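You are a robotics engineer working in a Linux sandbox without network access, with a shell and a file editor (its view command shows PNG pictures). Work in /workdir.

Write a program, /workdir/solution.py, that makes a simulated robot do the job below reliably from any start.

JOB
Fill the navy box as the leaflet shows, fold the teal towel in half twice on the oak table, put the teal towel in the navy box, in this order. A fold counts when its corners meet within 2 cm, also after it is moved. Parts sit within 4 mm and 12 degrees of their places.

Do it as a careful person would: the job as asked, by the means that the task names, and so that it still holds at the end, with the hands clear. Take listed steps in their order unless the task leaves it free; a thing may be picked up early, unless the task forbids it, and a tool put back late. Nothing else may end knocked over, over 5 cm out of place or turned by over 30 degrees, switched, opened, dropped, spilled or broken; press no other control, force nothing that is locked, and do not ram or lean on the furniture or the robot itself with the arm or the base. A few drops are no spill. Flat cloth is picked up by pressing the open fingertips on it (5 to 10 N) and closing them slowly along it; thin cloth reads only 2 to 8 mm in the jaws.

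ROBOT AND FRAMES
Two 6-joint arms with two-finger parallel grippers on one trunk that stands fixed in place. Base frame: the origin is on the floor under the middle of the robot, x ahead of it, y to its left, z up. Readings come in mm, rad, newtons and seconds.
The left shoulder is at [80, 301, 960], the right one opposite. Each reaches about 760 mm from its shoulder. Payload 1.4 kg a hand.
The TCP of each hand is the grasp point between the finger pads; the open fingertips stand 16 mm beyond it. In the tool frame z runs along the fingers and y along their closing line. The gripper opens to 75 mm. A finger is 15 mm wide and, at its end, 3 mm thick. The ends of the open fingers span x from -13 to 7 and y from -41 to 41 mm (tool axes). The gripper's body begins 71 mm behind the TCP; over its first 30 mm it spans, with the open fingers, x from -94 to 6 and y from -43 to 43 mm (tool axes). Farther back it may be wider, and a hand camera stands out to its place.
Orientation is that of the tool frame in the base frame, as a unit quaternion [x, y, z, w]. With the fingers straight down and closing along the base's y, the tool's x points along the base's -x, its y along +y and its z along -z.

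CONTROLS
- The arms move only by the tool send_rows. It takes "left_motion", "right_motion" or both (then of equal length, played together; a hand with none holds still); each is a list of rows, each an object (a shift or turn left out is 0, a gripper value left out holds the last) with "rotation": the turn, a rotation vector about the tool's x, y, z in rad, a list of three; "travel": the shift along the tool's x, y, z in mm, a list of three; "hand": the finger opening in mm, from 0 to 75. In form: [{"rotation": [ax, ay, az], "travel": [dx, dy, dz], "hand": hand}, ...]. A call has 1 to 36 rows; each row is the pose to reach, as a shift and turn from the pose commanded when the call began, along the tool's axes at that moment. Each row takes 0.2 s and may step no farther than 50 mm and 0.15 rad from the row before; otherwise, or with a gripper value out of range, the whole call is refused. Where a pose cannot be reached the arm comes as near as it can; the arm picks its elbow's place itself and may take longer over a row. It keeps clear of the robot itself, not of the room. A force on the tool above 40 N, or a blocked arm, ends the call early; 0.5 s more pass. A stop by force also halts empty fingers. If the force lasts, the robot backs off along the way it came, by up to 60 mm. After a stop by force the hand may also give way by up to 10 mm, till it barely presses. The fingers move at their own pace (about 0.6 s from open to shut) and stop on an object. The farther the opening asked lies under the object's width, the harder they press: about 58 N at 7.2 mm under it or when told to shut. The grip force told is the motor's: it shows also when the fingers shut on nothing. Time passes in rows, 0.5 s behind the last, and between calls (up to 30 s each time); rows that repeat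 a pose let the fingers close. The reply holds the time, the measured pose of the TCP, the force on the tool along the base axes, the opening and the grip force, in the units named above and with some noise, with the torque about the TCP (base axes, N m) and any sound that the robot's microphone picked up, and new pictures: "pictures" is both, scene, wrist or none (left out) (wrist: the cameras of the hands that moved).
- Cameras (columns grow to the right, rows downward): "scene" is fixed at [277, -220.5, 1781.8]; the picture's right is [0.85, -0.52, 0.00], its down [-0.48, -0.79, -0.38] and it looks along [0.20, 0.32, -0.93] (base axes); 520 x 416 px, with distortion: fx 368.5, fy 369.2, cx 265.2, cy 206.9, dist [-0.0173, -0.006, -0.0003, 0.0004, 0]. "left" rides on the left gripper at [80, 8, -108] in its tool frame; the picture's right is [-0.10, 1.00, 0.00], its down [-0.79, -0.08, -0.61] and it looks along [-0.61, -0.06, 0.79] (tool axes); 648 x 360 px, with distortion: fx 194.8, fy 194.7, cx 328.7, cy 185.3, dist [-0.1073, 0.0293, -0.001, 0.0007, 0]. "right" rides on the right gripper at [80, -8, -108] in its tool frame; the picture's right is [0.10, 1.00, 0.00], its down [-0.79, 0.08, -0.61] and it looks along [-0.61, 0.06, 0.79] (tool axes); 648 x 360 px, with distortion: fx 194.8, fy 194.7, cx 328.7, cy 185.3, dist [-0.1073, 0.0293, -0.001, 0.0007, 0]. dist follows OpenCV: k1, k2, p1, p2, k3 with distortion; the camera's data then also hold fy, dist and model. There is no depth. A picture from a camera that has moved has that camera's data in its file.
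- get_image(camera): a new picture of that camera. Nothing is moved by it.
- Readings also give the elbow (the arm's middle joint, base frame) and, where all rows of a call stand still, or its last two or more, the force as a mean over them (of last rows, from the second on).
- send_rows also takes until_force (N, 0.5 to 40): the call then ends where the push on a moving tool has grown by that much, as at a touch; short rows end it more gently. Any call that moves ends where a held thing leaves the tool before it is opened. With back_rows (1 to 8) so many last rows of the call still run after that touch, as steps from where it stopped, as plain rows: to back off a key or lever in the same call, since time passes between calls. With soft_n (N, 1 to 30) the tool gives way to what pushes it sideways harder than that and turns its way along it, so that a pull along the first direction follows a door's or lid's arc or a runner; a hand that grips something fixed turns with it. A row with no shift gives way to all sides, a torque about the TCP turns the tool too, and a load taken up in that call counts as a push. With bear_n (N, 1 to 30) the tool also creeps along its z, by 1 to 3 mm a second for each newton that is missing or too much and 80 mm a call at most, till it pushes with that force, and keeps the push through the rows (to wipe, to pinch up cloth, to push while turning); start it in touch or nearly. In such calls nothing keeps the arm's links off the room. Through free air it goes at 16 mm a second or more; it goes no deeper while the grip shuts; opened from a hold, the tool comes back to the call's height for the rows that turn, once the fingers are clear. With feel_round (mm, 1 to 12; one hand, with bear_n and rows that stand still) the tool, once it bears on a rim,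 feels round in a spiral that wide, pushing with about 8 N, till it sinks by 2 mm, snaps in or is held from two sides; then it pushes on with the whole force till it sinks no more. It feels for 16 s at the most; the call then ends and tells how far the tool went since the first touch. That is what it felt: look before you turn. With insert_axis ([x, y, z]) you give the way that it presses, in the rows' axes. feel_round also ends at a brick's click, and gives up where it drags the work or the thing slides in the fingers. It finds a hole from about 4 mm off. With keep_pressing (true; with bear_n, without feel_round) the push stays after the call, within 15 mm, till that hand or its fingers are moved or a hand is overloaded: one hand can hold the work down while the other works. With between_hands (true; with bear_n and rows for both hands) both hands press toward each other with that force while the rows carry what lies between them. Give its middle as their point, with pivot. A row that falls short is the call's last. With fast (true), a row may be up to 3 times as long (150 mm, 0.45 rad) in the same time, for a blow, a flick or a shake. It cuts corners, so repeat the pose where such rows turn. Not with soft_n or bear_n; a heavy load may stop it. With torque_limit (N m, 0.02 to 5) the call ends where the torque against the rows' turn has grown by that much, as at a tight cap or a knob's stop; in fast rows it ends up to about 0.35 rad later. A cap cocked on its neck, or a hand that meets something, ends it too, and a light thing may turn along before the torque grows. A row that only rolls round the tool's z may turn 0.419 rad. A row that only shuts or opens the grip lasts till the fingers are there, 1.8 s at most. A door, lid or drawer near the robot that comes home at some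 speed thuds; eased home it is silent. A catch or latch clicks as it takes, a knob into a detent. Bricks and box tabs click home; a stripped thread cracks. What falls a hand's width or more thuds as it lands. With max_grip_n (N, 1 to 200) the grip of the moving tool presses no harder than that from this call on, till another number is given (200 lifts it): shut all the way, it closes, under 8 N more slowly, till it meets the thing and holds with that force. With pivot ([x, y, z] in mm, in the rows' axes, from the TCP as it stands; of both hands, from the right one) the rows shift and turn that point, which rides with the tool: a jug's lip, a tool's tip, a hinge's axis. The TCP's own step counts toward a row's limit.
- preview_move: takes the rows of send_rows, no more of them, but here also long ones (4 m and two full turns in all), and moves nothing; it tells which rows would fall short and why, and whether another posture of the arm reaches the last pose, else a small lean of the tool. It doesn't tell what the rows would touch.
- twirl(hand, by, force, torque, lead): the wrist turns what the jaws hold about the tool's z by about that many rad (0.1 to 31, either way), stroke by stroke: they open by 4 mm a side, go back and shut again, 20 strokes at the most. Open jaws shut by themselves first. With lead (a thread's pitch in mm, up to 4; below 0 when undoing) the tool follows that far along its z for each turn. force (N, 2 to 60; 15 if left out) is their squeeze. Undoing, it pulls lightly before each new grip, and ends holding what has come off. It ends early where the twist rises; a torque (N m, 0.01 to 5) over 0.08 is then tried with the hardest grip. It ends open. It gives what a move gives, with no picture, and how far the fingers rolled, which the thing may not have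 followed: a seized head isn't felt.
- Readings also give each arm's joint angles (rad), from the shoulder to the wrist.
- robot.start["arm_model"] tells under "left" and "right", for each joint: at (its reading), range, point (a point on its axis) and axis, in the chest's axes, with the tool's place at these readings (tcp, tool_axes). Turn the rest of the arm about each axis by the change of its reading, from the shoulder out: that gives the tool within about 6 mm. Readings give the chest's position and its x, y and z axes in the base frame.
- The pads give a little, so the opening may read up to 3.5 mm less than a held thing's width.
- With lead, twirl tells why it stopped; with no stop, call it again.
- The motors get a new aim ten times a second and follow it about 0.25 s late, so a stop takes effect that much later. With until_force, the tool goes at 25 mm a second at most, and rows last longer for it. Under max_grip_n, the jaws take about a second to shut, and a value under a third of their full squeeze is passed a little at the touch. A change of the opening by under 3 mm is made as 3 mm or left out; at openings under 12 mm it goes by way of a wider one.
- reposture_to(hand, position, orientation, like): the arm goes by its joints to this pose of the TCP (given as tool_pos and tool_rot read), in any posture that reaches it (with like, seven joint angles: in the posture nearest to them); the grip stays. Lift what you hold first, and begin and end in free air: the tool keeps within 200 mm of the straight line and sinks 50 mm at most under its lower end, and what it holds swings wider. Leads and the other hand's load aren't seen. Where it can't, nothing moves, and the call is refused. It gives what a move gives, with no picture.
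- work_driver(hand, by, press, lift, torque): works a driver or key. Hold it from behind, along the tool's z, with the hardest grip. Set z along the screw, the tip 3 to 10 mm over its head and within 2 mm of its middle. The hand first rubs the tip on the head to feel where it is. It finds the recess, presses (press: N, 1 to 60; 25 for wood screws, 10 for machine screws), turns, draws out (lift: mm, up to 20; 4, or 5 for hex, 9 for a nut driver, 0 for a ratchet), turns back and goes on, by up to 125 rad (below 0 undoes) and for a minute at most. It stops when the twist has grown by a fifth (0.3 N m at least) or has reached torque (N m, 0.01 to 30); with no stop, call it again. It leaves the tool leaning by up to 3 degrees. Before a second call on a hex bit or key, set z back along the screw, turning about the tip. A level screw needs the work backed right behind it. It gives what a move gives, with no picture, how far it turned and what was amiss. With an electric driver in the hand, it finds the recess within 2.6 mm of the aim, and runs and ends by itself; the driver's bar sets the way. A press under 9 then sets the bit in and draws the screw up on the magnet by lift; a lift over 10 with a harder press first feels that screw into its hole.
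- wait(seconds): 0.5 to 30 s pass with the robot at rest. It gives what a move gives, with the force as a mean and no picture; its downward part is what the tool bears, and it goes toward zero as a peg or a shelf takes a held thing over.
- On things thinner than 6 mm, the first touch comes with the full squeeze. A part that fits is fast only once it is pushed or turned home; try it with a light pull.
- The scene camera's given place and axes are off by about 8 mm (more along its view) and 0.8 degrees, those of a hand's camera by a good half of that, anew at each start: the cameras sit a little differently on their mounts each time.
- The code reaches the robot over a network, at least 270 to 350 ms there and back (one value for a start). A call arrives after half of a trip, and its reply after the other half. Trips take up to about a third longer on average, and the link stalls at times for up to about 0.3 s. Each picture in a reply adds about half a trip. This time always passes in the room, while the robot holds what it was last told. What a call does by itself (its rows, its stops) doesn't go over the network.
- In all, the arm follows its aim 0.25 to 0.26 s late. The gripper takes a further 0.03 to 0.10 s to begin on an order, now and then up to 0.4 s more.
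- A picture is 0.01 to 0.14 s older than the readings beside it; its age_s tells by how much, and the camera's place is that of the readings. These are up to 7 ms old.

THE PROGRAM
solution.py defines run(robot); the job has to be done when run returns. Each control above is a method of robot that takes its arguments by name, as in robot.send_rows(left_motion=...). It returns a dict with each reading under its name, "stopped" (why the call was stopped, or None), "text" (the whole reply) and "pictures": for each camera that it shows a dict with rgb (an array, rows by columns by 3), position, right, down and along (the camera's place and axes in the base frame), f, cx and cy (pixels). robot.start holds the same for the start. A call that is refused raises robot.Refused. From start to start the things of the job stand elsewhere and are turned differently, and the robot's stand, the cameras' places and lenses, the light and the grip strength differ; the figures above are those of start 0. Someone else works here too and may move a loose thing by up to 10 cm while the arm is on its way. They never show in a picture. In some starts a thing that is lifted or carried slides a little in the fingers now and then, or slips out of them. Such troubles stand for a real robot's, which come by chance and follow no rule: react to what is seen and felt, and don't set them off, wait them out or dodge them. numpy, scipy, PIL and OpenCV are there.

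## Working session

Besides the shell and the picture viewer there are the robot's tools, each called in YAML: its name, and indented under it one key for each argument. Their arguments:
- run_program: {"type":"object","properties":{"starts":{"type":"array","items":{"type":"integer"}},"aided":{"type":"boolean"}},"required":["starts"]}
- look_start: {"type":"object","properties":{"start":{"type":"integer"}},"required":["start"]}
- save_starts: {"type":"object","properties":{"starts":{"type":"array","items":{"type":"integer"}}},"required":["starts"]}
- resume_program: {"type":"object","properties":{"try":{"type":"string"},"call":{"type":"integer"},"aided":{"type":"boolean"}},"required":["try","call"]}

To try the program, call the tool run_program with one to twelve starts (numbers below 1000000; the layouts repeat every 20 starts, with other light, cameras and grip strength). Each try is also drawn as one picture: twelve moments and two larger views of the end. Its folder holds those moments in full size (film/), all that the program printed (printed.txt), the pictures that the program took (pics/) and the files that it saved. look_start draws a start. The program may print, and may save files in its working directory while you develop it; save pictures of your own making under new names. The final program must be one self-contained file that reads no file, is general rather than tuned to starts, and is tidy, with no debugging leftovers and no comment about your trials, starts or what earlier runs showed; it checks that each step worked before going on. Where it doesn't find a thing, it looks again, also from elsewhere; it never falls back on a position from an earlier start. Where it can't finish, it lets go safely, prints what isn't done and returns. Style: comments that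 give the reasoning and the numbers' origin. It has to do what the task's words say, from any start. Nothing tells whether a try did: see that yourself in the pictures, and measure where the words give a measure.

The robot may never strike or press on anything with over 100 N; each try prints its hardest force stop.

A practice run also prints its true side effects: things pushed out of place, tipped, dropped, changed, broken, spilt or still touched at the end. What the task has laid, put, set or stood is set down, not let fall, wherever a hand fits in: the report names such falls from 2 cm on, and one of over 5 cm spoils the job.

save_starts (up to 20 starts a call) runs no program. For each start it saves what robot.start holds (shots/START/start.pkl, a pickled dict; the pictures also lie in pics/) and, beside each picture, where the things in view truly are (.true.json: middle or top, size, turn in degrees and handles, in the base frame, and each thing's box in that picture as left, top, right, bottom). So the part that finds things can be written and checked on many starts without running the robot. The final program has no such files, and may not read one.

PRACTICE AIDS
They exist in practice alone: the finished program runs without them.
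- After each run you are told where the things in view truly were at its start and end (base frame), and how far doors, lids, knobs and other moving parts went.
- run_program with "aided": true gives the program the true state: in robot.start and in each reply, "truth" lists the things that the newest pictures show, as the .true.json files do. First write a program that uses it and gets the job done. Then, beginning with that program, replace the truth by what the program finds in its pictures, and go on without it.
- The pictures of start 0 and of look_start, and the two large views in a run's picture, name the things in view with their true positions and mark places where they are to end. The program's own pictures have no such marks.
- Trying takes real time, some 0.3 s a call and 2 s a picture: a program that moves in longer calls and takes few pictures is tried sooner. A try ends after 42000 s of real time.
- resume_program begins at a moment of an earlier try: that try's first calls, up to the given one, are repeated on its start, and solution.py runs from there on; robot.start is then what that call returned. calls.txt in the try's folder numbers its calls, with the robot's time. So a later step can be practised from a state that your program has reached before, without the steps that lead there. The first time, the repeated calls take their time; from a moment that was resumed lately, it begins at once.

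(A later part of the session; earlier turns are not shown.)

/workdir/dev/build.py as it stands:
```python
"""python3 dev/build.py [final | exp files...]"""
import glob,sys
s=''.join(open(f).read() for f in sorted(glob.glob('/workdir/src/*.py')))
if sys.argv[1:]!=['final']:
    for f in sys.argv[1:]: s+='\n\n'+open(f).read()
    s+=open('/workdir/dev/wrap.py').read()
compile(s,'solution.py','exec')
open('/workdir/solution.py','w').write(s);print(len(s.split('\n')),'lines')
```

```bash
cd /workdir
python3 dev/build.py final && awk 'length>120{print FILENAME": "FNR}' solution.py; grep -n -i -E "truth|open\(|imwrite|pickle|debug|start [0-9]|run [0-9]|trial|TODO" solution.py; python3 -m pyflakes solution.py 2>&1 | head; sed -n 1,520p solution.py
```

```text
2423 lines
python3.13: No module named pyflakes
"""Fill the golf gift box as its leaflet shows, fold the towel twice and lay it in the box.

Lengths are in mm and angles in rad, in the robot's base frame.
"""
import itertools
import math
import re
from functools import partial

import cv2
import numpy as np
from scipy import ndimage
from scipy.optimize import least_squares
from scipy.spatial.transform import Rotation


# ---------------------------------------------------------------- geometry

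UP = np.array([0.0, 0.0, 1.0])


def unit(v):
    return np.asarray(v, float) / max(np.linalg.norm(v), 1e-9)


def norm(v):
    return float(np.linalg.norm(v))


def turn(vector):
    """Rotation matrix of a rotation vector."""
    return cv2.Rodrigues(np.asarray(vector, float))[0]


def turn_vector(R):
    return Rotation.from_matrix(R).as_rotvec()


def about_x(a):
    c, s = math.cos(a), math.sin(a)
    return np.array([[1, 0, 0], [0, c, -s], [0, s, c]])


def about_y(a):
    c, s = math.cos(a), math.sin(a)
    return np.array([[c, 0, s], [0, 1, 0], [-s, 0, c]])


def about_z(a):
    c, s = math.cos(a), math.sin(a)
    return np.array([[c, -s, 0], [s, c, 0], [0, 0, 1]])


def wrapped(a):
    return (a + math.pi) % (2 * math.pi) - math.pi


class Pose:
    """A place and an orientation; `@` chains poses or carries points (one to a row)."""

    def __init__(self, p=(0, 0, 0), R=None):
        self.p = np.array(p, float)
        self.R = np.eye(3) if R is None else np.array(R, float)

    def __matmul__(self, other):
        if isinstance(other, Pose):
            return Pose(self.R @ other.p + self.p, self.R @ other.R)
        return np.asarray(other, float) @ self.R.T + self.p

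    def inv(self):
        return Pose(-self.R.T @ self.p, self.R.T)

    def shifted(self, by):
        return Pose(self.p + by, self.R)

    def raised(self, by):
        return self.shifted(UP * by)

    def at_height(self, z):
        return self.raised(z - self.p[2])

    def nudged(self, twist):
        """Turned about its own origin by twist[:3] and shifted by twist[3:] (outer axes)."""
        return Pose(self.p + twist[3:], turn(twist[:3]) @ self.R)

    def twist_to(self, other):
        return np.r_[turn_vector(other.R @ self.R.T), other.p - self.p]

    def blend(self, other, share):
        return self.nudged(self.twist_to(other) * share)

    @property
    def yaw(self):
        return math.atan2(self.R[1, 0], self.R[0, 0])


FINGERS_DOWN = np.diag([-1.0, 1.0, -1.0])


def hand_axes(heading, lean=0.0):
    """Tool axes with the camera looking along `heading` and the fingers leaning that way.

    The closing line stays level, so both fingertips are equally high."""
    return about_z(heading) @ about_y(-lean) @ FINGERS_DOWN


# ---------------------------------------------------------------- kinematics

# Link lengths and joint ranges are those of robot.start["arm_model"], with the joints
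# counted as yaw, shoulder, elbow, wrist pitch, wrist yaw and roll.
SHOULDER = {"left": np.array([60.0, 300.0, 960.0]), "right": np.array([60.0, -300.0, 960.0])}
UPPER_ARM = 264.0
FOREARM = math.hypot(245.0, 60.0)
FOREARM_BEND = math.atan2(60.0, 245.0)
WRIST = 74.0
WRIST_TO_TCP = np.array([44.0, 0.0, 166.3])
JOINT_LOW = np.array([-2.55, -1.53, 0.0, -1.53, -1.53, -2.05])
JOINT_HIGH = np.array([2.55, 2.05, 3.05, 1.53, 1.53, 2.05])


def forward(side, q):
    """Tool pose at these joint angles, with a point on each joint's axis and the axis."""
    R0 = about_z(q[0])
    R1 = R0 @ about_y(q[1])
    R2 = R1 @ about_y(q[2] - math.pi / 2)
    R3 = R2 @ about_y(q[3] - math.pi / 2)
    R4 = R3 @ about_x(q[4])
    R = R4 @ about_z(q[5]) @ FINGERS_DOWN
    shoulder = SHOULDER[side] + R0[:, 0] * 20
    elbow = shoulder + R1[:, 2] * UPPER_ARM
    pitch = elbow + R2 @ [245.0, 0.0, 60.0]
    wrist = pitch - R3[:, 2] * WRIST
    points = np.array([SHOULDER[side], shoulder, elbow, pitch, wrist, wrist])
    axes = np.array([UP, R0[:, 1], R0[:, 1], R0[:, 1], R3[:, 0], R4[:, 2]])
    return Pose(wrist + R @ WRIST_TO_TCP, R), points, axes


def inverse(side, pose):
    """Joint angles for a tool pose. Out of reach, the elbow comes out bent the wrong way."""
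    wrist = pose.p - pose.R @ WRIST_TO_TCP - SHOULDER[side]
    yaw = math.atan2(wrist[1], wrist[0])
    M = about_z(-yaw) @ pose.R @ FINGERS_DOWN
    pitch = math.atan2(M[0, 2], M[2, 2])
    out = math.hypot(wrist[0], wrist[1]) + WRIST * math.sin(pitch) - 20
    up = wrist[2] + WRIST * math.cos(pitch)
    cosine = (out ** 2 + up ** 2 - UPPER_ARM ** 2 - FOREARM ** 2) / (2 * UPPER_ARM * FOREARM)
    bend = math.acos(max(cosine, -1.0)) if cosine <= 1 else -math.sqrt(2 * (cosine - 1))
    shoulder = math.atan2(out, up) - math.atan2(FOREARM * math.sin(bend),
                                                UPPER_ARM + FOREARM * math.cos(bend))
    elbow = bend + FOREARM_BEND
    return np.array([yaw, shoulder, elbow, pitch + math.pi - shoulder - elbow,
                     math.asin(np.clip(-M[1, 2], -1, 1)), math.atan2(M[1, 0], M[1, 1])])


def joints_of(side, readings):
    """The robot's seven joint readings (mirrored on the left, the third unused) as used here."""
    yaw, shoulder, _, elbow, pitch, wrist, roll = readings
    mirror = -1 if side == "left" else 1
    return np.array([mirror * yaw, shoulder, elbow, pitch, mirror * (math.pi / 2 - wrist), -mirror * roll])


def joint_slack(q):
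    """How far (rad) the tightest joint is from its end; below zero the pose is out of reach.
    The elbow is to stay 5 mm short of full stretch, and there 200 mm count as a radian."""
    bend = q[2] - FOREARM_BEND
    stretch = (UPPER_ARM + FOREARM) * bend * abs(bend) / 8
    return float(min((q - JOINT_LOW).min(), (JOINT_HIGH - q).min(), (stretch - 5) / 200))


def stand_gap(side, q):
    """How much nearer (mm) the hand may come to the robot's own stand. The robot keeps the
    camera's bracket 25 cm and the fingers 20 cm ahead of its middle, less above the stand's top."""
    x, y, z = (forward(side, q)[0] @ [[25, 0, -118], [25, -45 if side == "left" else 45, -118], [0, 0, 0]]).T
    return float(np.maximum(x - [251, 251, 200] + 0.36 * np.maximum(z - 860, 0), np.abs(y) - 560).min())


# ---------------------------------------------------------------- pictures

class View:
    """One picture with its lens; `pose` is the best estimate of where it was taken from."""

    def __init__(self, name, picture):
        self.name = name
        self.rgb = cv2.GaussianBlur(picture["rgb"].astype(np.float32), (0, 0), 0.6)
        axes = np.array([picture["right"], picture["down"], picture["along"]], float).T
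        self.told = Pose(picture["position"], Rotation.from_matrix(axes).as_matrix())
        self.pose = self.told
        self.focal = np.array([picture["f"], picture.get("fy", picture["f"])], float)
        self.centre = np.array([picture["cx"], picture["cy"]], float)
        self.lens = np.array(picture.get("dist", np.zeros(5)), float)
        self.size = np.array(self.rgb.shape[1::-1])
        # For a hand's camera: the tool's estimated pose, the arm's joints and the opening.
        self.tool = self.joints = self.opening = None

    def _distort(self, n):
        k1, k2, p1, p2, k3 = self.lens
        x, y = n[..., 0], n[..., 1]
        r = x * x + y * y
        gain = 1 + r * (k1 + r * (k2 + r * k3))
        return np.stack([x * gain + 2 * p1 * x * y + p2 * (r + 2 * x * x),
                         y * gain + 2 * p2 * x * y + p1 * (r + 2 * y * y)], -1)

    def project(self, points, pose=None):
        """Pixels of points; those behind the camera or far off its axis land outside."""
        pose = pose or self.pose
        local = (np.asarray(points, float) - pose.p) @ pose.R
        flat = local[..., :2] / np.maximum(local[..., 2:], 1e-3)
        flat *= np.minimum(1, 2.5 / (np.linalg.norm(flat, axis=-1, keepdims=True) + 1e-9))
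        return self._distort(flat) * self.focal + self.centre

    def rays(self, pixels):
        seen = (np.asarray(pixels, float) - self.centre) / self.focal
        flat = seen.copy()
        for _ in range(25):
            flat += 0.6 * (seen - self._distort(flat))
        rays = np.concatenate([flat, np.ones(flat.shape[:-1] + (1,))], -1) @ self.pose.R.T
        return rays / np.linalg.norm(rays, axis=-1, keepdims=True)

    def on_level(self, pixels, z):
        """Where the pixels' rays meet the level plane at height z."""
        rays = self.rays(pixels)
        return self.pose.p + rays * (z - self.pose.p[2]) / np.minimum(rays[..., 2:], -1e-3)

    def inside(self, pixels, border=2):
        return ((pixels >= border) & (pixels <= self.size - 1 - border)).all(-1)

    def behind_hand(self, points):
        """Which points the camera's own gripper hides, judged where their rays pass its front."""
        if self.tool is None:
            return np.zeros(points.shape[:-1], bool)
        eye, local = self.tool.inv() @ self.pose.p, self.tool.inv() @ points
        share = (eye[0] - 6) / np.maximum(eye[0] - local[..., 0], 1e-3)
        _, y, z = np.moveaxis(eye + (local - eye) * share[..., None], -1, 0)
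        beside = np.abs(y) - self.opening / 2
        finger = (z < 19) & (beside > -3 - (16 - z) * 0.12) & (beside < 6 + (16 - z) * 0.45)
        return (share < 1) & (finger | (z < -45) & (np.abs(y) < 75))

    def colours(self, pixels):
        """Interpolated colours at an array of pixels; black outside the picture."""
        flat = pixels.reshape(-1, 2).astype(np.float32)
        count = len(flat)
        flat = np.pad(flat, ((0, -count % 1024), (0, 0))).reshape(-1, 1024, 2)
        found = cv2.remap(self.rgb, flat, None, cv2.INTER_LINEAR)
        return found.reshape(-1, 3)[:count].reshape(pixels.shape[:-1] + (3,))

    def scale(self, point):
        """Pixels to a millimetre at this point."""
        return self.focal[0] / norm(point - self.pose.p)


# Colours are told by red and blue as shares of green, which the light's brightness leaves alone.
# The bounds lie well outside the things' own shares, as a colour cast shifts these by a tenth.

def channels(rgb):
    return rgb[..., 0], rgb[..., 1], rgb[..., 2]


def hue(red, blue, darkest):
    def test(rgb):
        r, g, b = channels(rgb)
        return ((r >= red[0] * g) & (r <= red[1] * g) & (b >= blue[0] * g) & (b <= blue[1] * g)
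                & (np.maximum(np.maximum(r, g), b) > darkest))
    return test


is_wood = hue((1.0, 1.6), (0.4, 0.93), 45)       # table 1.12 and 0.79, block 1.32 and 0.66
is_green = hue((0.0, 0.72), (0.3, 0.86), 22)     # 0.45 and 0.66
is_navy = hue((0.5, 1.2), (1.15, 4.0), 12)       # 0.82 and 1.46
is_teal = hue((0.0, 0.66), (0.88, 1.4), 30)      # 0.33 and 1.07
is_pale = hue((0.8, 1.12), (0.86, 1.2), 105)     # the towel's stripes
IS_BALL = {"pink": hue((1.35, 3.5), (1.02, 2.2), 70), "yellow": hue((0.75, 1.2), (0.0, 0.52), 70),
           "white": hue((0.8, 1.33), (0.87, 1.25), 80)}  # it mirrors what stands near


def redness(rgb):
    return np.log((rgb[..., 0] + 4) / (rgb[..., 1] + 4))


def is_grey(rgb):
    return rgb.max(-1) - rgb.min(-1) < 0.2 * rgb.max(-1) + 6


# A contrast rates the colours just inside and just outside a supposed edge. It gives the
# strength of the step and whether these colours can belong to that edge at all.

def hole_in_insert(inner, outer):
    step = outer[..., 1] - inner[..., 1]
    return step, is_green(outer) & (step > 0.12 * outer[..., 1])


def rim_of_box(inner, outer):
    step = outer[..., 1] - inner[..., 1]
    return step / 2, (is_wood(outer) | is_teal(outer)) & (inner[..., 2] > inner[..., 0]) & (step > 25)


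def hole_in_block(inner, outer):
    step = outer[..., 0] - inner[..., 0]
    return step, is_wood(outer) & (step > 0.12 * outer[..., 0]) & (inner[..., 0] > inner[..., 2])


def rim_of_block(inner, outer):
    step = np.linalg.norm(outer - inner, axis=-1)
    return step / 2, is_wood(inner) & (step > 14)


def rim_of_ball(colour):
    """A ball's shaded side takes on the table's tint; it need only be nearer to its own."""
    def unlike(rgb):
        return np.linalg.norm(rgb / (rgb.sum(-1, keepdims=True) + 1) - colour / colour.sum(), axis=-1)

    def contrast(inner, outer):
        step = np.linalg.norm(outer - inner, axis=-1)
        return step / 2, (unlike(inner) < 0.85 * unlike(outer)) & (step > 10)
    return contrast


def finger_edge(inner, outer):
    step = np.linalg.norm(outer - inner, axis=-1)
    paler = outer.max(-1) > inner.max(-1) + 12
    return step, paler & (~is_grey(outer) | is_pale(outer)) & (step > 25)


def assorted(*pieces):
    """Join pairs of an outline and its contrast into one such pair."""
    ends = np.cumsum([len(outline.points) for outline, _ in pieces])

    def contrast(inner, outer):
        ratings = [rate(inner[..., end - len(outline.points):end, :],
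                        outer[..., end - len(outline.points):end, :])
                   for (outline, rate), end in zip(pieces, ends)]
        return tuple(np.concatenate(rating, -1) for rating in zip(*ratings))

    return Outline.joined([outline for outline, _ in pieces]), contrast


class Outline:
    """Points on a thing's edges, each with the edge's direction and the way outward."""

    def __init__(self, points, along, outward):
        self.points, self.along, self.outward = points, along, outward

    @classmethod
    def ring(cls, centre, radius, count, axes=np.eye(3)):
        a = (np.arange(count) + 0.5) * 2 * math.pi / count
        outward = np.c_[np.cos(a), np.sin(a), 0 * a] @ axes.T
        return cls(centre + outward * radius, np.cross(axes[:, 2], outward), outward)

    @classmethod
    def line(cls, start, end, count, outward):
        start, end = np.array(start, float), np.array(end, float)
        share = (np.arange(count)[:, None] + 0.5) / count
        return cls(start + share * (end - start), np.tile(unit(end - start), (count, 1)),
                   np.tile(np.array(outward, float), (count, 1)))

    @classmethod
    def oblong(cls, centre, size_x, size_y, spacing):
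        """A level rectangle; corners are left out, as blur rounds them."""
        sides = []
        for out, run, half, length in (((1, 0, 0), (0, 1, 0), size_x / 2, size_y),
                                       ((0, 1, 0), (1, 0, 0), size_y / 2, size_x)):
            reach = np.array(run) * max(length / 2 - 2, 1)
            for outward in (np.array(out), -np.array(out)):
                middle = centre + outward * half
                count = max(2, int(length / spacing))
                sides.append(cls.line(middle - reach, middle + reach, count, outward))
        return cls.joined(sides)

    @classmethod
    def joined(cls, parts):
        return cls(*(np.vstack([getattr(part, name) for part in parts])
                     for name in ("points", "along", "outward")))

    def placed(self, pose):
        return Outline(pose @ self.points, self.along @ pose.R.T, self.outward @ pose.R.T)

    def drawn(self, view, pose=None):
        """The points' pixels and the outward normals in the picture."""
        pixels = view.project(self.points, pose)
        run = view.project(self.points + self.along * 0.2, pose) - pixels
        out = view.project(self.points + self.outward * 0.2, pose) - pixels
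        normals = run[:, ::-1] * [1, -1] / (np.linalg.norm(run, axis=1, keepdims=True) + 1e-9)
        return pixels, normals * np.where((normals * out).sum(1) < 0, -1, 1)[:, None]


def find_edges(view, pixels, normals, reach, contrast):
    """Seek each edge within `reach` pixels along its normal: (pixels found, which count)."""
    fine = 0.25
    steps = np.arange(-reach - 1.25, reach + 1.26, fine)
    colours = view.colours(pixels + normals * steps[:, None, None])
    strength, fitting = (rating.T for rating in contrast(colours[:-10], colours[10:]))
    rows = np.arange(len(pixels))
    best = np.clip(np.where(fitting, strength, -1).argmax(1), 1, strength.shape[1] - 2)
    before, peak, after = (strength[rows, best + k] for k in (-1, 0, 1))
    shift = 0.5 * (before - after) / np.minimum(before - 2 * peak + after, -1e-6)
    found = pixels + normals * (steps[best + 5] + np.clip(shift, -1, 1) * fine)[:, None]
    good = fitting[rows, best] & (peak >= before) & (peak >= after) & view.inside(found, 4)
    return found, good


class Fit:
    """Result of fitting numbers to edges: the numbers, their information, the edges used."""

    def __init__(self, values, information, used):
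        self.values, self.information, self.used = values, information, used


EDGE_NOISE = 0.35  # px, scatter of one edge point


def fit_edges(view, draw, sigma, contrast, reaches=(4, 2.5, 1.5, 1.5), start=None):
    """Find the numbers (prior: zero, give or take sigma) for which draw(numbers), an outline's
    pixels and normals, lies on the picture's edges. Hidden stretches count as outliers."""
    sigma = np.asarray(sigma, float)
    values = np.zeros(len(sigma)) if start is None else np.array(start, float)
    for reach in reaches:
        pixels, normals = draw(values)
        found, good = find_edges(view, pixels, normals, reach, contrast)
        slopes = np.stack([((draw(values + step)[0] - pixels) * normals).sum(1) / step.max()
                           for step in np.diag(sigma * 0.01)], 1)
        gaps = ((found - pixels) * normals).sum(1)
        change = np.zeros(len(sigma))
        for tolerance in np.geomspace(reach, 1.5 * EDGE_NOISE, 6):
            left = gaps - slopes @ change
            weights = good / (1 + (left / tolerance) ** 2) ** 2 / EDGE_NOISE ** 2
            information = slopes.T @ (slopes * weights[:, None])
            change = np.linalg.solve(information + np.diag(sigma ** -2),
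                                     slopes.T @ (weights * gaps) - values / sigma ** 2)
        values = values + change
    return Fit(values, information, good & (np.abs(gaps - slopes @ change) < 2.5 * EDGE_NOISE))


# ---------------------------------------------------------------- the things of the job

# Sizes are the things' own, measured on them; where each one stands is always found anew.
TABLE_Z = 740.0
BALL_R = 21.35  # a golf ball is 42.7 mm across
CUP_R = 18.0    # the round seats for the balls, in the insert and in the block
BALL_SEATED = math.sqrt(BALL_R ** 2 - CUP_R ** 2)  # a seated ball's middle over the rim

TOWEL_SIZE = np.array([280.0, 380.0])
LAYER = 6.0  # the towel's thickness

# The box's frame: origin on the table under its middle, x from the insert to the empty bay.
BOX_SIZE = np.array([330.0, 250.0, 32.0])
BOX_WALL = 4.1
BOX_FLOOR = 6.0
INSERT_TOP = 26.0
INSERT_END = -39.2
BAY_MIDDLE = np.array([61.0, 0.0, BOX_FLOOR])
BAY_SIZE = np.array([196.0, 238.0])
# The leaflet: white on the left, yellow in the middle, pink on the right. Its steps are the
# balls, the tees, the pitch repairer (prongs down) and the ball marker.
BALL_CUPS = {"pink": np.array([-73.4, -75.0, INSERT_TOP]),
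             "yellow": np.array([-73.4, 0.0, INSERT_TOP]),
             "white": np.array([-73.4, 75.0, INSERT_TOP])}
TEE_HOLES = [np.array([-132.3, y, INSERT_TOP]) for y in (102.9, 71.9, 40.9, 9.9)]
REPAIRER_SLOT = np.array([-132.3, -32.0, INSERT_TOP])
MARKER_SLOT = np.array([-132.3, -87.0, INSERT_TOP])
INSERT_OUTLINE = Outline.joined(
    [Outline.ring(cup, CUP_R, 20) for cup in BALL_CUPS.values()]
    + [Outline.ring(hole, 2.45, 8) for hole in TEE_HOLES]
    + [Outline.oblong(REPAIRER_SLOT, 4.3, 22.5, 4), Outline.oblong(MARKER_SLOT, 4.3, 40.5, 4),
       Outline.line((INSERT_END, -110, INSERT_TOP), (INSERT_END, 110, INSERT_TOP), 20, (-1, 0, 0))])


def box_edges(eye):
    """The box's outline and contrast as seen from `eye` (box frame). A wall shows its foot
    against the table when the eye is outside it, and hides the insert's edge from there."""
    outer, inner = [], [INSERT_OUTLINE]
    for out in np.array([(1.0, 0, 0), (-1, 0, 0), (0, 1, 0), (0, -1, 0)]):
        half = abs(out @ BOX_SIZE) / 2
        run = np.cross(UP, out) * (BOX_SIZE / 2 - 8)
        middle = out * half + UP * (0 if eye @ out > half else BOX_SIZE[2])
        outer.append(Outline.line(middle - run, middle + run, 14, out))
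        middle = out * (half - BOX_WALL) + UP * (BOX_SIZE[2] if eye @ out > half - BOX_WALL else INSERT_TOP)
        if out[0] < 0:
            inner.append(Outline.line(middle - run, middle + run, 14, -out))
        elif out[1]:
            inner.append(Outline.line(middle + [-152, 0, 0], middle + [INSERT_END - 5, 0, 0], 8, -out))
    return assorted((Outline.joined(inner), hole_in_insert), (Outline.joined(outer), rim_of_box))


# The block's frame: origin under its middle, x from the tees to the marker.
BLOCK_SIZE = np.array([250.0, 145.0, 22.0])
BLOCK_TOP = BLOCK_SIZE[2]
BLOCK_CUPS = [np.array([x, 32.7, BLOCK_TOP]) for x in (-75.0, 5.0, 85.0)]
STOCK_TEES = [np.array([x, -37.0, BLOCK_TOP]) for x in (-107.0, -71.3, -35.5, 0.3)]
STOCK_REPAIRER = np.array([48.0, -37.0, BLOCK_TOP])
STOCK_MARKER = np.array([98.5, -37.0, BLOCK_TOP])


def block_edges(eye):
    """The block's cups and upper rim; they look alike from everywhere."""
    return assorted((Outline.joined([Outline.ring(cup, CUP_R, 28) for cup in BLOCK_CUPS]), hole_in_block),
                    (Outline.oblong(UP * BLOCK_TOP, *BLOCK_SIZE[:2], 12), rim_of_block))


# One fingertip's edge as the hand's camera sees it: tool axes, y from the finger's pad.
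FINGER_EDGE = np.array([[-11.8, 0.1, 8.8], [-4.6, 0.1, 16.8], [5.1, 0.2, 16.2], [6.1, 1.6, 16.0],
                        [5.9, 2.8, 15.4], [6.1, 3.2, 12.2], [5.9, 5.9, -1.6]])
FINGERTIP = np.array([0.0, 0.0, 16.0])


def finger_outline(opening, sign):
    corners = (FINGER_EDGE + [0, opening / 2, 0]) * [1, sign, 1]
    outward = np.array([(0, -1, 0), (0, -1, 0), (1, -1, 0), (1, 1, 0), (0, 1, 0), (0, 1, 0)])
    return Outline.joined([Outline.line(*piece) for piece in zip(
        corners[:-1], corners[1:], (5, 3, 2, 2, 3, 5), outward * [1, sign, 1])])


# ---------------------------------------------------------------- self-calibration

class Landmark:
    """A thing with edges of known size, from which a camera can tell where it is."""

    ON_TABLE = np.array([1e-3, 1e-3, 0.1, 30, 30, 0.1])
    ON_CLOTH = np.array([0.02, 0.02, 0.1, 30, 30, 3])

    def __init__(self, edges, pose, sigma=ON_TABLE):
        self.edges, self.sigma = edges, sigma
```

```bash
cd /workdir && cat src/75_cloth.py src/80_towel.py src/90_run.py
```

```text
# ---------------------------------------------------------------- seeing and holding cloth

class Lost(Exception):
    """The towel is not where it was thought to be, or no longer in the fingers."""


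def rim_of_cloth(inner, outer):
    """Green less 0.9 of red is zero on wood, lit or shaded, so shadows make no edge."""
    step = (inner - outer) @ [-0.9, 1.0, 0.0]
    return step * 2, is_teal(inner) & ~is_teal(outer) & ~is_pale(outer) & (step > 10)


def with_stripes(teal, cells):
    """A map of teal cells, with the towel's white stripes filled in up to so many cells wide."""
    return cv2.morphologyEx(np.uint8(teal), cv2.MORPH_CLOSE, np.ones((cells + 1, cells + 1), np.uint8)) > 0


def cloth_outline(view):
    """The smallest oblong round the cloth in a picture: its pose, with x away from the robot,
    and its size. None if there is too little. The less it covers, the thicker it must lie."""
    layers = 2
    for _ in range(2):
        teal = is_teal(view.colours(view.project(TABLE_MAP + UP * LAYER * min(layers, 4))))
        patches = ndimage.label(with_stripes(ndimage.binary_opening(teal, np.ones((3, 3))), 6))[0]
        cells = TABLE_MAP[patches == np.bincount(patches[patches > 0], minlength=1).argmax()]
        layers = TOWEL_SIZE.prod() / (len(cells) * CELL ** 2)
        if not 0.7 < layers < 12:
            return None
    middle, size, degrees = cv2.minAreaRect(np.float32(cells[:, :2]))
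    quarters = round(degrees / 90)
    size = np.array(size)[::-1 if quarters % 2 else 1] + CELL / 2
    return Pose([*middle, TABLE_Z], about_z(math.radians(degrees - 90 * quarters))), size


def cloth_corner(view, frame, corner, reach):
    """A corner of the towel's outline, or None. It is sought within reach of `corner`, which is
    given in a frame that has the towel round its origin."""
    signs = np.sign(corner[:2])
    # Roughly, it is where cloth fills a square and bare strips lie beyond two of its sides.
    offsets, at = (grid(size, 2.0).reshape(size + 1, -1, 3) for size in (reach + 40, 40))
    offsets = offsets * [*signs, 1]
    points = frame @ (corner + offsets)
    pixels = view.project(points)
    shown, cloth = view.inside(pixels) & ~view.behind_hand(points), with_stripes(is_teal(view.colours(pixels)), 12)
    shares = np.array([cv2.filter2D(np.float32(layer & shown), -1, np.float32(area / area.sum()))[20:-20, 20:-20]
                       for layer, area in ((cloth, within(at, -13, (26, 26))),
                                           (~cloth, within(at, (4, -20), (8, 40))),
                                           (~cloth, within(at, (-20, 9), (40, 18))))])
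    score = shares.sum(0) * (shares.min(0) > 0.6)
    if score.max() < 2.3:
        return None
    rough = corner + offsets[20:-20, 20:-20].reshape(-1, 3)[score.argmax()]

    def draw(values):
        """The two edges up to 6 cm from the corner; values are its shift and their turns."""
        tip = rough + [values[0], values[1], 0]
        edges = []
        for axis, angle in enumerate(values[2:]):
            along, out = (about_z(angle)[:, k] * signs[k] for k in (axis, 1 - axis))
            edges.append(Outline.line(tip - along * 6, tip - along * 60, 24, out))
        return Outline.joined(edges).placed(frame).drawn(view)

    fit = fit_edges(view, draw, [4, 4, 0.08, 0.08], rim_of_cloth, (8, 4, 2))
    return frame @ (rough + [fit.values[0], fit.values[1], 0])


def bend_offset(view, corner, depth):
    """How far left of its near right corner (a pose) the stack's bend runs at this depth.
    A stripe may lie right on the bend, so all that is bluer than the table beside it is cloth."""
    sideways = np.arange(25.0, -50.0, -1.0)
    points = corner @ np.array([[(x, y, 0) for y in sideways] for x in np.arange(-24, 25, 4) + depth])
    pixels = view.project(points)
    red, _, blue = channels(view.colours(pixels) + 4)
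    shown = view.inside(pixels) & ~view.behind_hand(points)
    if not shown[:, -20:].any():
        return 0.0
    bare = blue / red < 1.12 * np.median((blue / red)[:, -20:][shown[:, -20:]])  # stripes: 1.3 times
    ends = [sideways[k] for line, k in enumerate((bare | ~shown).argmax(1)) if shown[line, k] and bare[line, k]]
    return float(np.median(ends)) if ends else 0.0


def between(left, right):
    """The level pose midway between two points, with its y toward the left one."""
    return Pose((left + right) / 2, about_z(math.atan2(right[0] - left[0], left[1] - right[1])))


def through(poses):
    """A path through these poses."""
    def path(share):
        k = min(int(share * (len(poses) - 1)), len(poses) - 2)
        return poses[k].blend(poses[k + 1], share * (len(poses) - 1) - k)
    return path


class Pinch:
    """One hand's hold on a side edge of the towel. The inner finger presses on the cloth and
    stands still, so that the rest lies as it lay, while the outer one sweeps the edge up to it.
    The hand is placed by a spot: a level pose at the inner fingertip, facing away from the robot."""

    # By the number of layers: the opening; the bite, from the edge to the inner finger; the step
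    # from that finger down to the outer one, which must be below all layers; and the steepest
    # tilt (much beyond it, the closing fingers would wedge on the table).
    # Of two layers, the upper one has to stand up between the pads: with under 30 mm of it in
    # the bite it slips out, and with over 40 mm it doubles over. A finger presses two layers down
    # to 5 mm, but the stack's springy bend only to 19 mm.
    WAYS = {1: (40.0, 36.0, 1.0, 0.07), 2: (57.0, 47.0, 5.5, 0.42), 4: (54.0, 43.0, 19.2, 0.32)}
    # How far behind the near corner: the open towel is held by its corners, the stack by its
    # middle, and the strip a third of the way in, so that neither of its corners turns under.
    DEPTHS = {1: (12.0, 26.0, 40.0), 2: (45.0,), 4: (70.0,)}

    def __init__(self, arm, inward, layers):
        self.arm, self.inward, self.layers = arm, inward, layers  # inward: 1 or -1, along the spot's y
        self.lean = self.heading = 0.0
        self.inset = None   # from the towel's near corner to the inner fingertip
        self.origin = None  # the spot where it took hold
        self.opening, self.bite, self.step, self.steepest = self.WAYS[layers]
        self.push = 7.0 if layers == 1 else 8.0   # N; cloth is picked up with 5 to 10
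        self.width = 4.0 if layers == 1 else 8.0  # the opening that is left once it holds
        # At the bend the inner finger gives way as it closes, or it would draw the top layer along.
        self.creep = 6.0 if layers == 4 else 0.0
        self.level = TABLE_Z + max(4.0, layers * LAYER / 2 + 1)

    def finger(self, opening):
        """The inner fingertip's lowest corner, in the tool's frame."""
        return np.array([6.0 if self.lean > 0.05 else -4.0, self.inward * opening / 2, 16.0])

    @property
    def tip(self):
        return self.arm.pose @ self.finger(self.width)

    def pose(self, spot, tilt=0.0, opening=None):
        """The tool's pose for a spot; a tilt lowers the outer finger."""
        R = spot.R @ about_z(self.heading) @ about_x(self.inward * tilt) @ hand_axes(0, self.lean)
        return holding(spot.p, R, self.finger(opening or self.width))

    def astride(self, spot, opening):
        """The tool's pose with the inner finger on the cloth and the outer one on the table."""
        opening = max(opening, self.width + 3)
        tilt = min(math.asin(min(self.step / opening, 1)), self.steepest)
        return self.pose(spot.at_height(TABLE_Z + max(4, opening * math.sin(tilt) + 1)), tilt, opening)

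    def spot(self, corner):
        """Where the inner finger belongs, for the pose of the towel's corner."""
        return (corner @ Pose(self.inset)).at_height(self.level)

    def plan(self, corner):
        """Choose how far behind the corner to pinch, with a lean and a heading that the arm can
        take there. Gives their cost."""
        headings = 0.0, 0.2, -0.2, 0.4, -0.4, 0.6, -0.6
        ways = itertools.product(self.DEPTHS[self.layers], np.arange(-0.6, 0.7, 0.05), headings)
        for cost, depth, self.lean, self.heading in sorted(
                (way[0] / 15 + abs(way[1] - 0.2) + 4 * abs(way[2]), *way) for way in ways):
            self.inset = np.array([depth, self.inward * self.bite * math.cos(self.heading), 0])
            spot = self.spot(corner)
            poses = self.astride(spot, self.opening), self.astride(spot, 0)
            if min(map(self.arm.slack, poses)) > REACH_MARGIN:
                return cost
        return math.inf

    def held(self):
        return 1.4 < self.arm.opening < 8 + 3 * self.layers

    def take(self, corner):
        """Come down beside the corner, press and close."""
        arm, spot = self.arm, self.spot(corner)
        self.origin, start = spot, self.astride(spot, self.opening)
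        arm.move(start.raised(42), 20)
        arm.settle(start.raised(42), 1.5, 9)
        arm.move(start.raised(-3), 10)
        for _ in range(2):
            if arm.force[2] < self.push - 1.2:
                arm.push += self.push - max(arm.force[2], 0)
                arm.play([arm.wanted] * 2)
        self.inset = (corner.inv() @ (arm.pose @ self.finger(arm.opening))) * [1, 1, 0]
        # Fingers that have stopped high stand on something else, and must not close.
        if arm.pose.p[2] < start.p[2] + 8 + self.layers:
            droop, push = arm.droop, arm.push
            # The robot stops if the cloth slips a little as it bunches up; then go on closing.
            for _ in range(3):
                openings = list(np.arange(arm.opening - 4, 3, -4)) + [0, 0]
                arm.droop, arm.push = droop, push
                poses = [self.astride(spot @ Pose([0, self.creep * (1 - opening / self.opening), 0]), opening)
                         for opening in openings]
                if arm.play([arm.row(pose.raised(-3)) for pose in poses], openings, max_grip_n=200):
                    break
        arm.droop, arm.push = np.zeros(6), 0.0
        # One layer, doubled over, reads 4 mm; so little means that the others were missed.
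        if not self.held() or self.layers > 1 and arm.opening < 4 + self.layers / 2:
            raise Lost

    def rows(self, spots):
        """Rows for spots that may be tilted about their x."""
        tilts = [math.asin(spot.R[2, 1]) for spot in spots]
        poses = [self.pose(spot @ Pose(R=about_x(-tilt)), tilt) for spot, tilt in zip(spots, tilts)]
        return [self.arm.row(self.arm.eased(pose, self.finger(self.width), 0.02)) for pose in poses]

    def release(self, *steps):
        """A track that lets go. Each step gives the opening, and how far the inner finger is by
        then to have gone outward and up."""
        arm = self.arm
        start = arm.rig.survey.tool(arm.side, arm.wanted)
        away = unit(start.R[:, 1] * [1, 1, 0]) * -self.inward
        steps = np.array([(self.width, 0, 0), *steps], float)
        openings, outs, ups = np.vstack([np.linspace(a, b, 5)[1:] for a, b in zip(steps, steps[1:])]).T
        poses = [start.shifted(away * ((opening - self.width) / 2 + out) + UP * up)
                 for opening, out, up in zip(openings, outs, ups)]
        return [arm.row(arm.eased(pose, margin=0.0)) for pose in poses], openings

    def rise(self):
        """A track that lifts the open fingers clear."""
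        arm = self.arm
        return arm.line(arm.wanted, arm.row(arm.eased(arm.pose.raised(80))), 15), None


# ---------------------------------------------------------------- folding the towel

def tilted(spot, tilt):
    return spot @ Pose(R=about_x(tilt))


class Folder:
    """Folds the towel and lays it in the bay. Its frames have x away from the robot."""

    STRETCH = 12.0  # the hands pull this far apart, so that the hem between them hangs straight
    # Turning two layers over pushes the inner one 19 mm beyond the outer (pi times the thickness).
    # The first fold takes half of that on itself, by laying its upper layer this far to the left.
    SHEAR = 11.0
    # Where the second fold aims, from the corner that shows. Lifting the stack into the box will
    # shift the flap 10 mm toward the robot; a good half of that is allowed for, so that the corners
    # meet both before and after. And the pinch has used up 7 mm of the flap's length.
    FLAP_LEAD = np.array([6.5, 7.0, 0.0])
    TRAILING = -0.65  # fingers tilted along the cloth that they draw do not bend and shear it

    def __init__(self, bench):
        self.bench, self.rig = bench, bench.rig
        self.frame, self.size = bench.towel, TOWEL_SIZE  # the oblong round the towel
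        self.pinches = []

    def corners(self, margin=0.0):
        return self.frame @ (np.r_[self.size / 2 + margin, 0] * grid(1, 1))

    def find(self):
        """Measure the towel's outline anew, from a hand that is raised over its near edge."""
        bench = self.bench
        for _ in range(5):
            arm = bench.nearer_arm(self.frame.p)
            _, y, z = SHOULDER[arm.side]
            place = np.clip([self.corners()[:, 0].min() + 30, self.frame.p[1], z], [215, y - 160, z], [420, y + 160, z])
            bench.make_way_for(arm)
            arm.travel(arm.eased(Pose(place, FINGERS_DOWN)), WIDE_OPEN)
            view = arm.look()
            outline = cloth_outline(view)
            self.frame, self.size = outline or bench.search({"towel": cloth_outline})["towel"]
            # It counts if all of it is in the picture, and about where the hand expected it.
            if (outline and view.inside(view.project(self.corners(12))).all()
                    and abs(np.clip(self.frame.p[1], y - 160, y + 160) - place[1]) < 60):
                return
        raise Trouble("cannot see the whole towel")

    def sight(self, pinch):
        """Hover by the near corner on a pinch's side. Gives its pose, as that arm's readings
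        need it. A finger may hide it, so it is sought from up to three places."""
        arm = pinch.arm
        corner = np.r_[self.size * [-0.5, -0.5 * pinch.inward], LAYER * pinch.layers / 2]
        if pinch.plan(self.frame @ Pose(corner)) == math.inf:
            raise Trouble("the towel lies out of reach")
        astride = pinch.astride(pinch.spot(self.frame @ Pose(corner)), pinch.opening)
        for inward, height in ((0, 70), (-25, 80), (45, 110)):
            shift = self.frame.R @ [min(45 - pinch.inset[0], 0), inward * pinch.inward, height]
            arm.travel(arm.eased(astride.shifted(shift)), pinch.opening, TABLE_Z + 80 if inward else SAFE_Z)
            view = arm.look()
            seen = cloth_corner(view, self.frame, corner, 30)
            if seen is not None:
                if pinch.layers == 4:
                    seen += self.frame.R[:, 1] * bend_offset(view, Pose(seen, self.frame.R), pinch.inset[0])
                return Pose(arm.needs(view, seen), self.frame.R)
        raise Lost

    def take(self, pinch):
        """Sight the corner and pinch the edge behind it. Gives the spot where that was."""
        corner = self.sight(pinch)
        if pinch.plan(corner) == math.inf:
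            raise Trouble("the towel lies out of reach")
        self.pinches.append(pinch)
        pinch.take(corner)
        return pinch.spot(corner)

    def carry(self, poses, speed, offsets=None):
        """Move the pinches as one through these poses, each at its offset. After a stop that
        leaves the cloth in the fingers, they go on from where they are."""
        way, offsets = paced(through(poses), speed), offsets or [np.zeros(3)]
        tracks = {pinch.arm: pinch.rows([pose @ Pose(offset) for pose in way])
                  for pinch, offset in zip(self.pinches, offsets)}
        for _ in range(3):
            whole = self.rig.play({arm: (rows, 0) for arm, rows in tracks.items()})
            if not all(pinch.held() for pinch in self.pinches):
                raise Lost
            if whole:
                return
            reached = sum(np.linalg.norm(np.array(rows) - arm.joints, axis=1) for arm, rows in tracks.items()).argmin()
            tracks = {arm: rows[reached:] for arm, rows in tracks.items()}

    def let_go(self, *steps):
        self.rig.play({pinch.arm: pinch.release(*steps) for pinch in self.pinches})
        self.rig.play({pinch.arm: pinch.rise() for pinch in self.pinches})
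        self.pinches = []

    def put_down(self):
        """Give up: what the hands still hold is laid down where they took it."""
        tracks = {pinch.arm: (pinch.arm.line(pinch.arm.wanted, pinch.rows([pinch.origin.raised(12)])[0], 14), 0)
                  for pinch in self.pinches if pinch.held()}
        if tracks:
            self.rig.play(tracks)
        if self.pinches:
            self.let_go((52, 0, 0))

    def turner(self, bed):
        """The cost of turning the once folded towel's right end over, and the pinch for it."""
        ends = [bed @ Pose([0, y, 0]) for y in (90, -TOWEL_SIZE[1] / 2)]
        pinches = [Pinch(arm, 1, 2) for arm in self.rig.arms.values()]
        options = [(sum(pinch.plan(end) for end in ends), pinch) for pinch in pinches]
        return min(options, key=lambda option: option[0])

    def bed(self):
        """Where the middle of the once folded towel's near edge is to lie: square to the box,
        7 cm or more beside it as suits the arms' reach, and no nearer than the box's wall, which
        is sure to be on the table."""
        box = self.bench.box
        x, y, _ = box @ [28 - BOX_SIZE[0] / 2, BOX_SIZE[1] / 2 + 70 + TOWEL_SIZE[1] / 2, 0]
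        return min((Pose([max(x, 313), y + more, TABLE_Z], about_z(box.yaw)) for more in range(0, 101, 25)),
                   key=lambda bed: self.turner(bed)[0] + Pinch(self.bench.filler, 1, 4).plan(bed) / 2)

    def foot(self, guess, reach):
        """The frame of the hanging towel's lower edge, as it lies on the table, or None.
        Each hand's camera sights the corner on its side."""
        frame, ends, shifts = (guess @ Pose([70, 0, 0])).at_height(TABLE_Z), [], []
        for pinch in self.pinches:
            view, corner = pinch.arm.look(), np.array([-70, -pinch.inward * TOWEL_SIZE[1] / 2, LAYER / 2])
            seen = cloth_corner(view, frame, corner, reach)
            if seen is not None:
                ends.append(pinch.arm.needs(view, seen))
                shifts.append((ends[-1] - frame @ corner) * [1, 1, 0])
        if len(ends) == 2:
            return between(*ends).at_height(guess.p[2])
        return guess.shifted(shifts[0]) if ends else None

    def first_fold(self):
        """Both hands lift the near edge till the towel hangs. They set the other edge down
        toward the robot, lay the lower half out ahead of it and bring their edge back on top."""
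        pinches = [Pinch(self.rig.left, -1, 1), Pinch(self.rig.right, 1, 1)]
        for pinch in pinches:
            self.take(pinch)
        ends = [pinch.tip - self.frame.R[:, 0] * pinch.inset[0] for pinch in pinches]
        start, bed = (frame.at_height(pinches[0].level) for frame in (between(*ends), self.bed() @ Pose([-28, 15, 0])))

        def way(frame, *points):
            return [frame @ Pose([x, 0, z]) for x, z in points]

        def carry(poses, speed, stretch=self.STRETCH):
            half = (norm(ends[0] - ends[1]) + stretch) / 2
            self.carry(poses, speed, [[pinch.inset[0], -pinch.inward * half, 0] for pinch in pinches])
            return poses[-1:]

        last = carry(way(start, (0, 0), (0, 30)), 15, 0.0)
        last = carry(last + way(start, (40, 120), (90, 200), (70, 262), (40, 285)) + way(bed, (-57, 285)), 28)
        self.rig.robot.wait(seconds=1.5)  # the swinging dies down
        last = carry(last + way(bed, (-57, 245), (-22, 222), (33, 195), (98, 145)), 14)
        # The cameras see little behind the hands, so the foot may only show on the way back.
        foot, reach = bed @ Pose([20, -10, 0]), 90
        for points in (((92, 125), (76, 115), (54, 98)), ((34, 76),), ()):
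            seen = self.foot(foot, reach)
            if seen is not None:
                foot, reach = seen, 40
            if points:
                last = carry(last + way(foot, *points), 14)
        if reach > 40:
            raise Lost
        middle = (pinches[0].inset[1] + pinches[1].inset[1]) / 2
        carry(last + way(foot @ Pose([3, middle + self.SHEAR, 0]), (12, 50), (0, 20), (0, 14)), 8)
        # Each pinch leaves an arch that holds 12 mm of cloth. The inner fingers stroke it out,
        # and the flattened corners come the last 3 mm toward the robot.
        self.let_go((60, 0, 0), (60, 0, -16), (75, -32, -16), (75, -32, -16), (50, 8, -16), (50, 8, -16), (50, 8, 12))
        self.frame, self.size = (foot @ Pose([70, 0, 0])).at_height(TABLE_Z), TOWEL_SIZE * [0.5, 1]

    def second_fold(self):
        """One hand takes the strip's right end and turns it over onto the left end. Its arc is
        a tenth flatter than a circle, so that it never pulls on the half that stays."""
        pinch = self.turner(self.frame @ Pose([-70, 0, 0]))[1]
        arm = pinch.arm
        self.bench.make_way_for(arm)
        start = self.take(pinch)
        left = np.r_[TOWEL_SIZE * [-0.25, 0.5], LAYER]

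        def goal(corner):
            return (Pose(corner, start.R) @ Pose(pinch.inset * [1, -1, 1] + self.FLAP_LEAD)).at_height(pinch.level)

        def arc(degrees, tilt):
            angle, radius = math.radians(degrees), norm(end.p - start.p) / 2
            return tilted(start.blend(end, (1 - math.cos(angle)) / 2).raised(0.9 * radius * math.sin(angle)), tilt)

        # It halts past the top to sight the corner that it is to meet. The hand keeps its lean
        # throughout, for a change of lean would twist the flap and pucker its far edge.
        end = goal(self.frame @ left)
        way = [arc(0, pinch.steepest), arc(10, pinch.steepest), arc(30, 0.3), arc(55, 0.15), arc(75, 0.0),
               arc(95, -0.1), arc(115, -0.2), arc(130, -0.3)]
        self.carry(way, 14)
        view = arm.look()
        seen = cloth_corner(view, self.frame, left, 30)
        if seen is not None:
            end = goal(arm.needs(view, seen))
        self.carry(way[-1:] + [arc(155, -0.5), tilted(end.raised(30), -0.6), tilted(end.raised(16), -0.6)], 10)
        # The inner finger now lies under the flap's edge, and is drawn out from there sideways.
        self.let_go((60, -24, 15), (60, -70, 22))
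        self.frame, self.size = self.frame @ Pose([0, TOWEL_SIZE[1] / 4, 0]), TOWEL_SIZE / 2

    def lay_in_box(self):
        """The stack is pinched at its bend, far from its corners, and drawn over the box's wall.
        Its open end trails behind, where the layers' own weight keeps them together."""
        bench = self.bench
        pinch = Pinch(bench.filler, 1, 4)
        bench.make_way_for(pinch.arm)
        start = self.take(pinch)

        def way(frame, *points):
            return [tilted(frame @ Pose([0, y, z]), tilt) for y, z, tilt in points]

        last = way(start, (0, 0, pinch.steepest), (0, 25, 0.4))
        self.carry(last, 10)
        # It stops short of the wall, and goes on once the box is seen to have stayed put.
        for look in range(4):
            before = bench.box
            box = bench.watch(pinch.arm, "box")[1] or before
            bay = self.bay(pinch, box)
            ahead = (bay.inv() @ last[-1].p)[1]
            if look and norm(box.p - before.p) < 10:
                break
            last = last[-1:] + way(bay, (min(ahead, 225), 50, 0.2))
            self.carry(last, 14)
        rest = [(y, z, self.TRAILING) for y, z in ((170, 60), (70, 60), (15, 40)) if y < ahead]
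        self.carry(last[-1:] + way(bay, *rest, (-12, 22, self.TRAILING)), 12)
        self.let_go((52, 0, 8))
        self.frame = (box @ Pose(BAY_MIDDLE)).at_height(TABLE_Z)

    def bay(self, pinch, box):
        """The spot at which a pinch has the stack in the middle of the bay."""
        return pinch.spot(box @ Pose(BAY_MIDDLE - [*TOWEL_SIZE / 4, 0])).at_height(TABLE_Z + BOX_FLOOR + 8)

    def boxed(self):
        """Whether the folded towel lies in the bay. It has 2 cm of play there, and its outline
        is seen to within 1.5 cm."""
        return within(self.bench.box.inv() @ self.frame.p, BAY_MIDDLE[:2], 70) and (self.size < BAY_SIZE).all()

    def finish(self):
        """The towel's outline tells which step is due, and so whether the last one worked.
        Halved, a side comes out up to 2 cm longer, for the bend and the wavy hem."""
        bench, laid = self.bench, False
        for _ in range(9):
            self.find()
            halved = self.size < TOWEL_SIZE / 2 + [22, 35]
            if laid and not self.boxed():
                bench.visit(bench.filler, "box", lambda box: bench.over(bench.filler, box @ BALL_CUPS["yellow"], 170))
            if self.boxed():
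                return
            try:
                if halved.all():
                    laid = True
                    self.lay_in_box()
                elif self.size[1] < TOWEL_SIZE[1] - 70:
                    raise Trouble("the towel lies crumpled")
                elif halved[0]:
                    self.second_fold()
                else:
                    self.first_fold()
            except Lost:
                pass
            finally:
                self.put_down()
        raise Trouble("the towel could not be handled")


# ---------------------------------------------------------------- the job

def steps(bench, carrier):
    """The steps in their order, each with the words for it."""
    def box_part(part):
        carrier.serve(part)
        Parts(bench).box(part)

    return ([("look round", bench.look_round), ("bring the block within reach", carrier.bring)]
            + [(f"box the {colour} ball", partial(Balls(bench).box, colour)) for colour in BALL_CUPS]
            + [(f"box {part.name}", partial(box_part, part)) for part in PARTS]
            + [("clear the towel", lambda: carrier.put_aside(Folder(bench).bed())),
               ("fold the towel twice and lay it in the box", lambda: Folder(bench).finish())])


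def run(robot):
    bench = Bench(robot)
    carrier = Carrier(bench)
    job = steps(bench, carrier)
    tidying = [(f"empty the {side} hand", arm.set_down) for side, arm in bench.rig.arms.items()]
    tidying += [("put the block back", carrier.put_back), ("draw the arms back", bench.park)]
    undone = []
    for k, (words, step) in enumerate(job + tidying):
        # The job's steps have their order, so none is begun after one that failed.
        if undone and k < len(job):
            undone.append(words)
            continue
        try:
            step()
        except (Trouble, robot.Refused) as trouble:
            undone.append(f"{words} ({trouble})")
    print("Not done: " + "; ".join(undone) if undone else "Done.")
```

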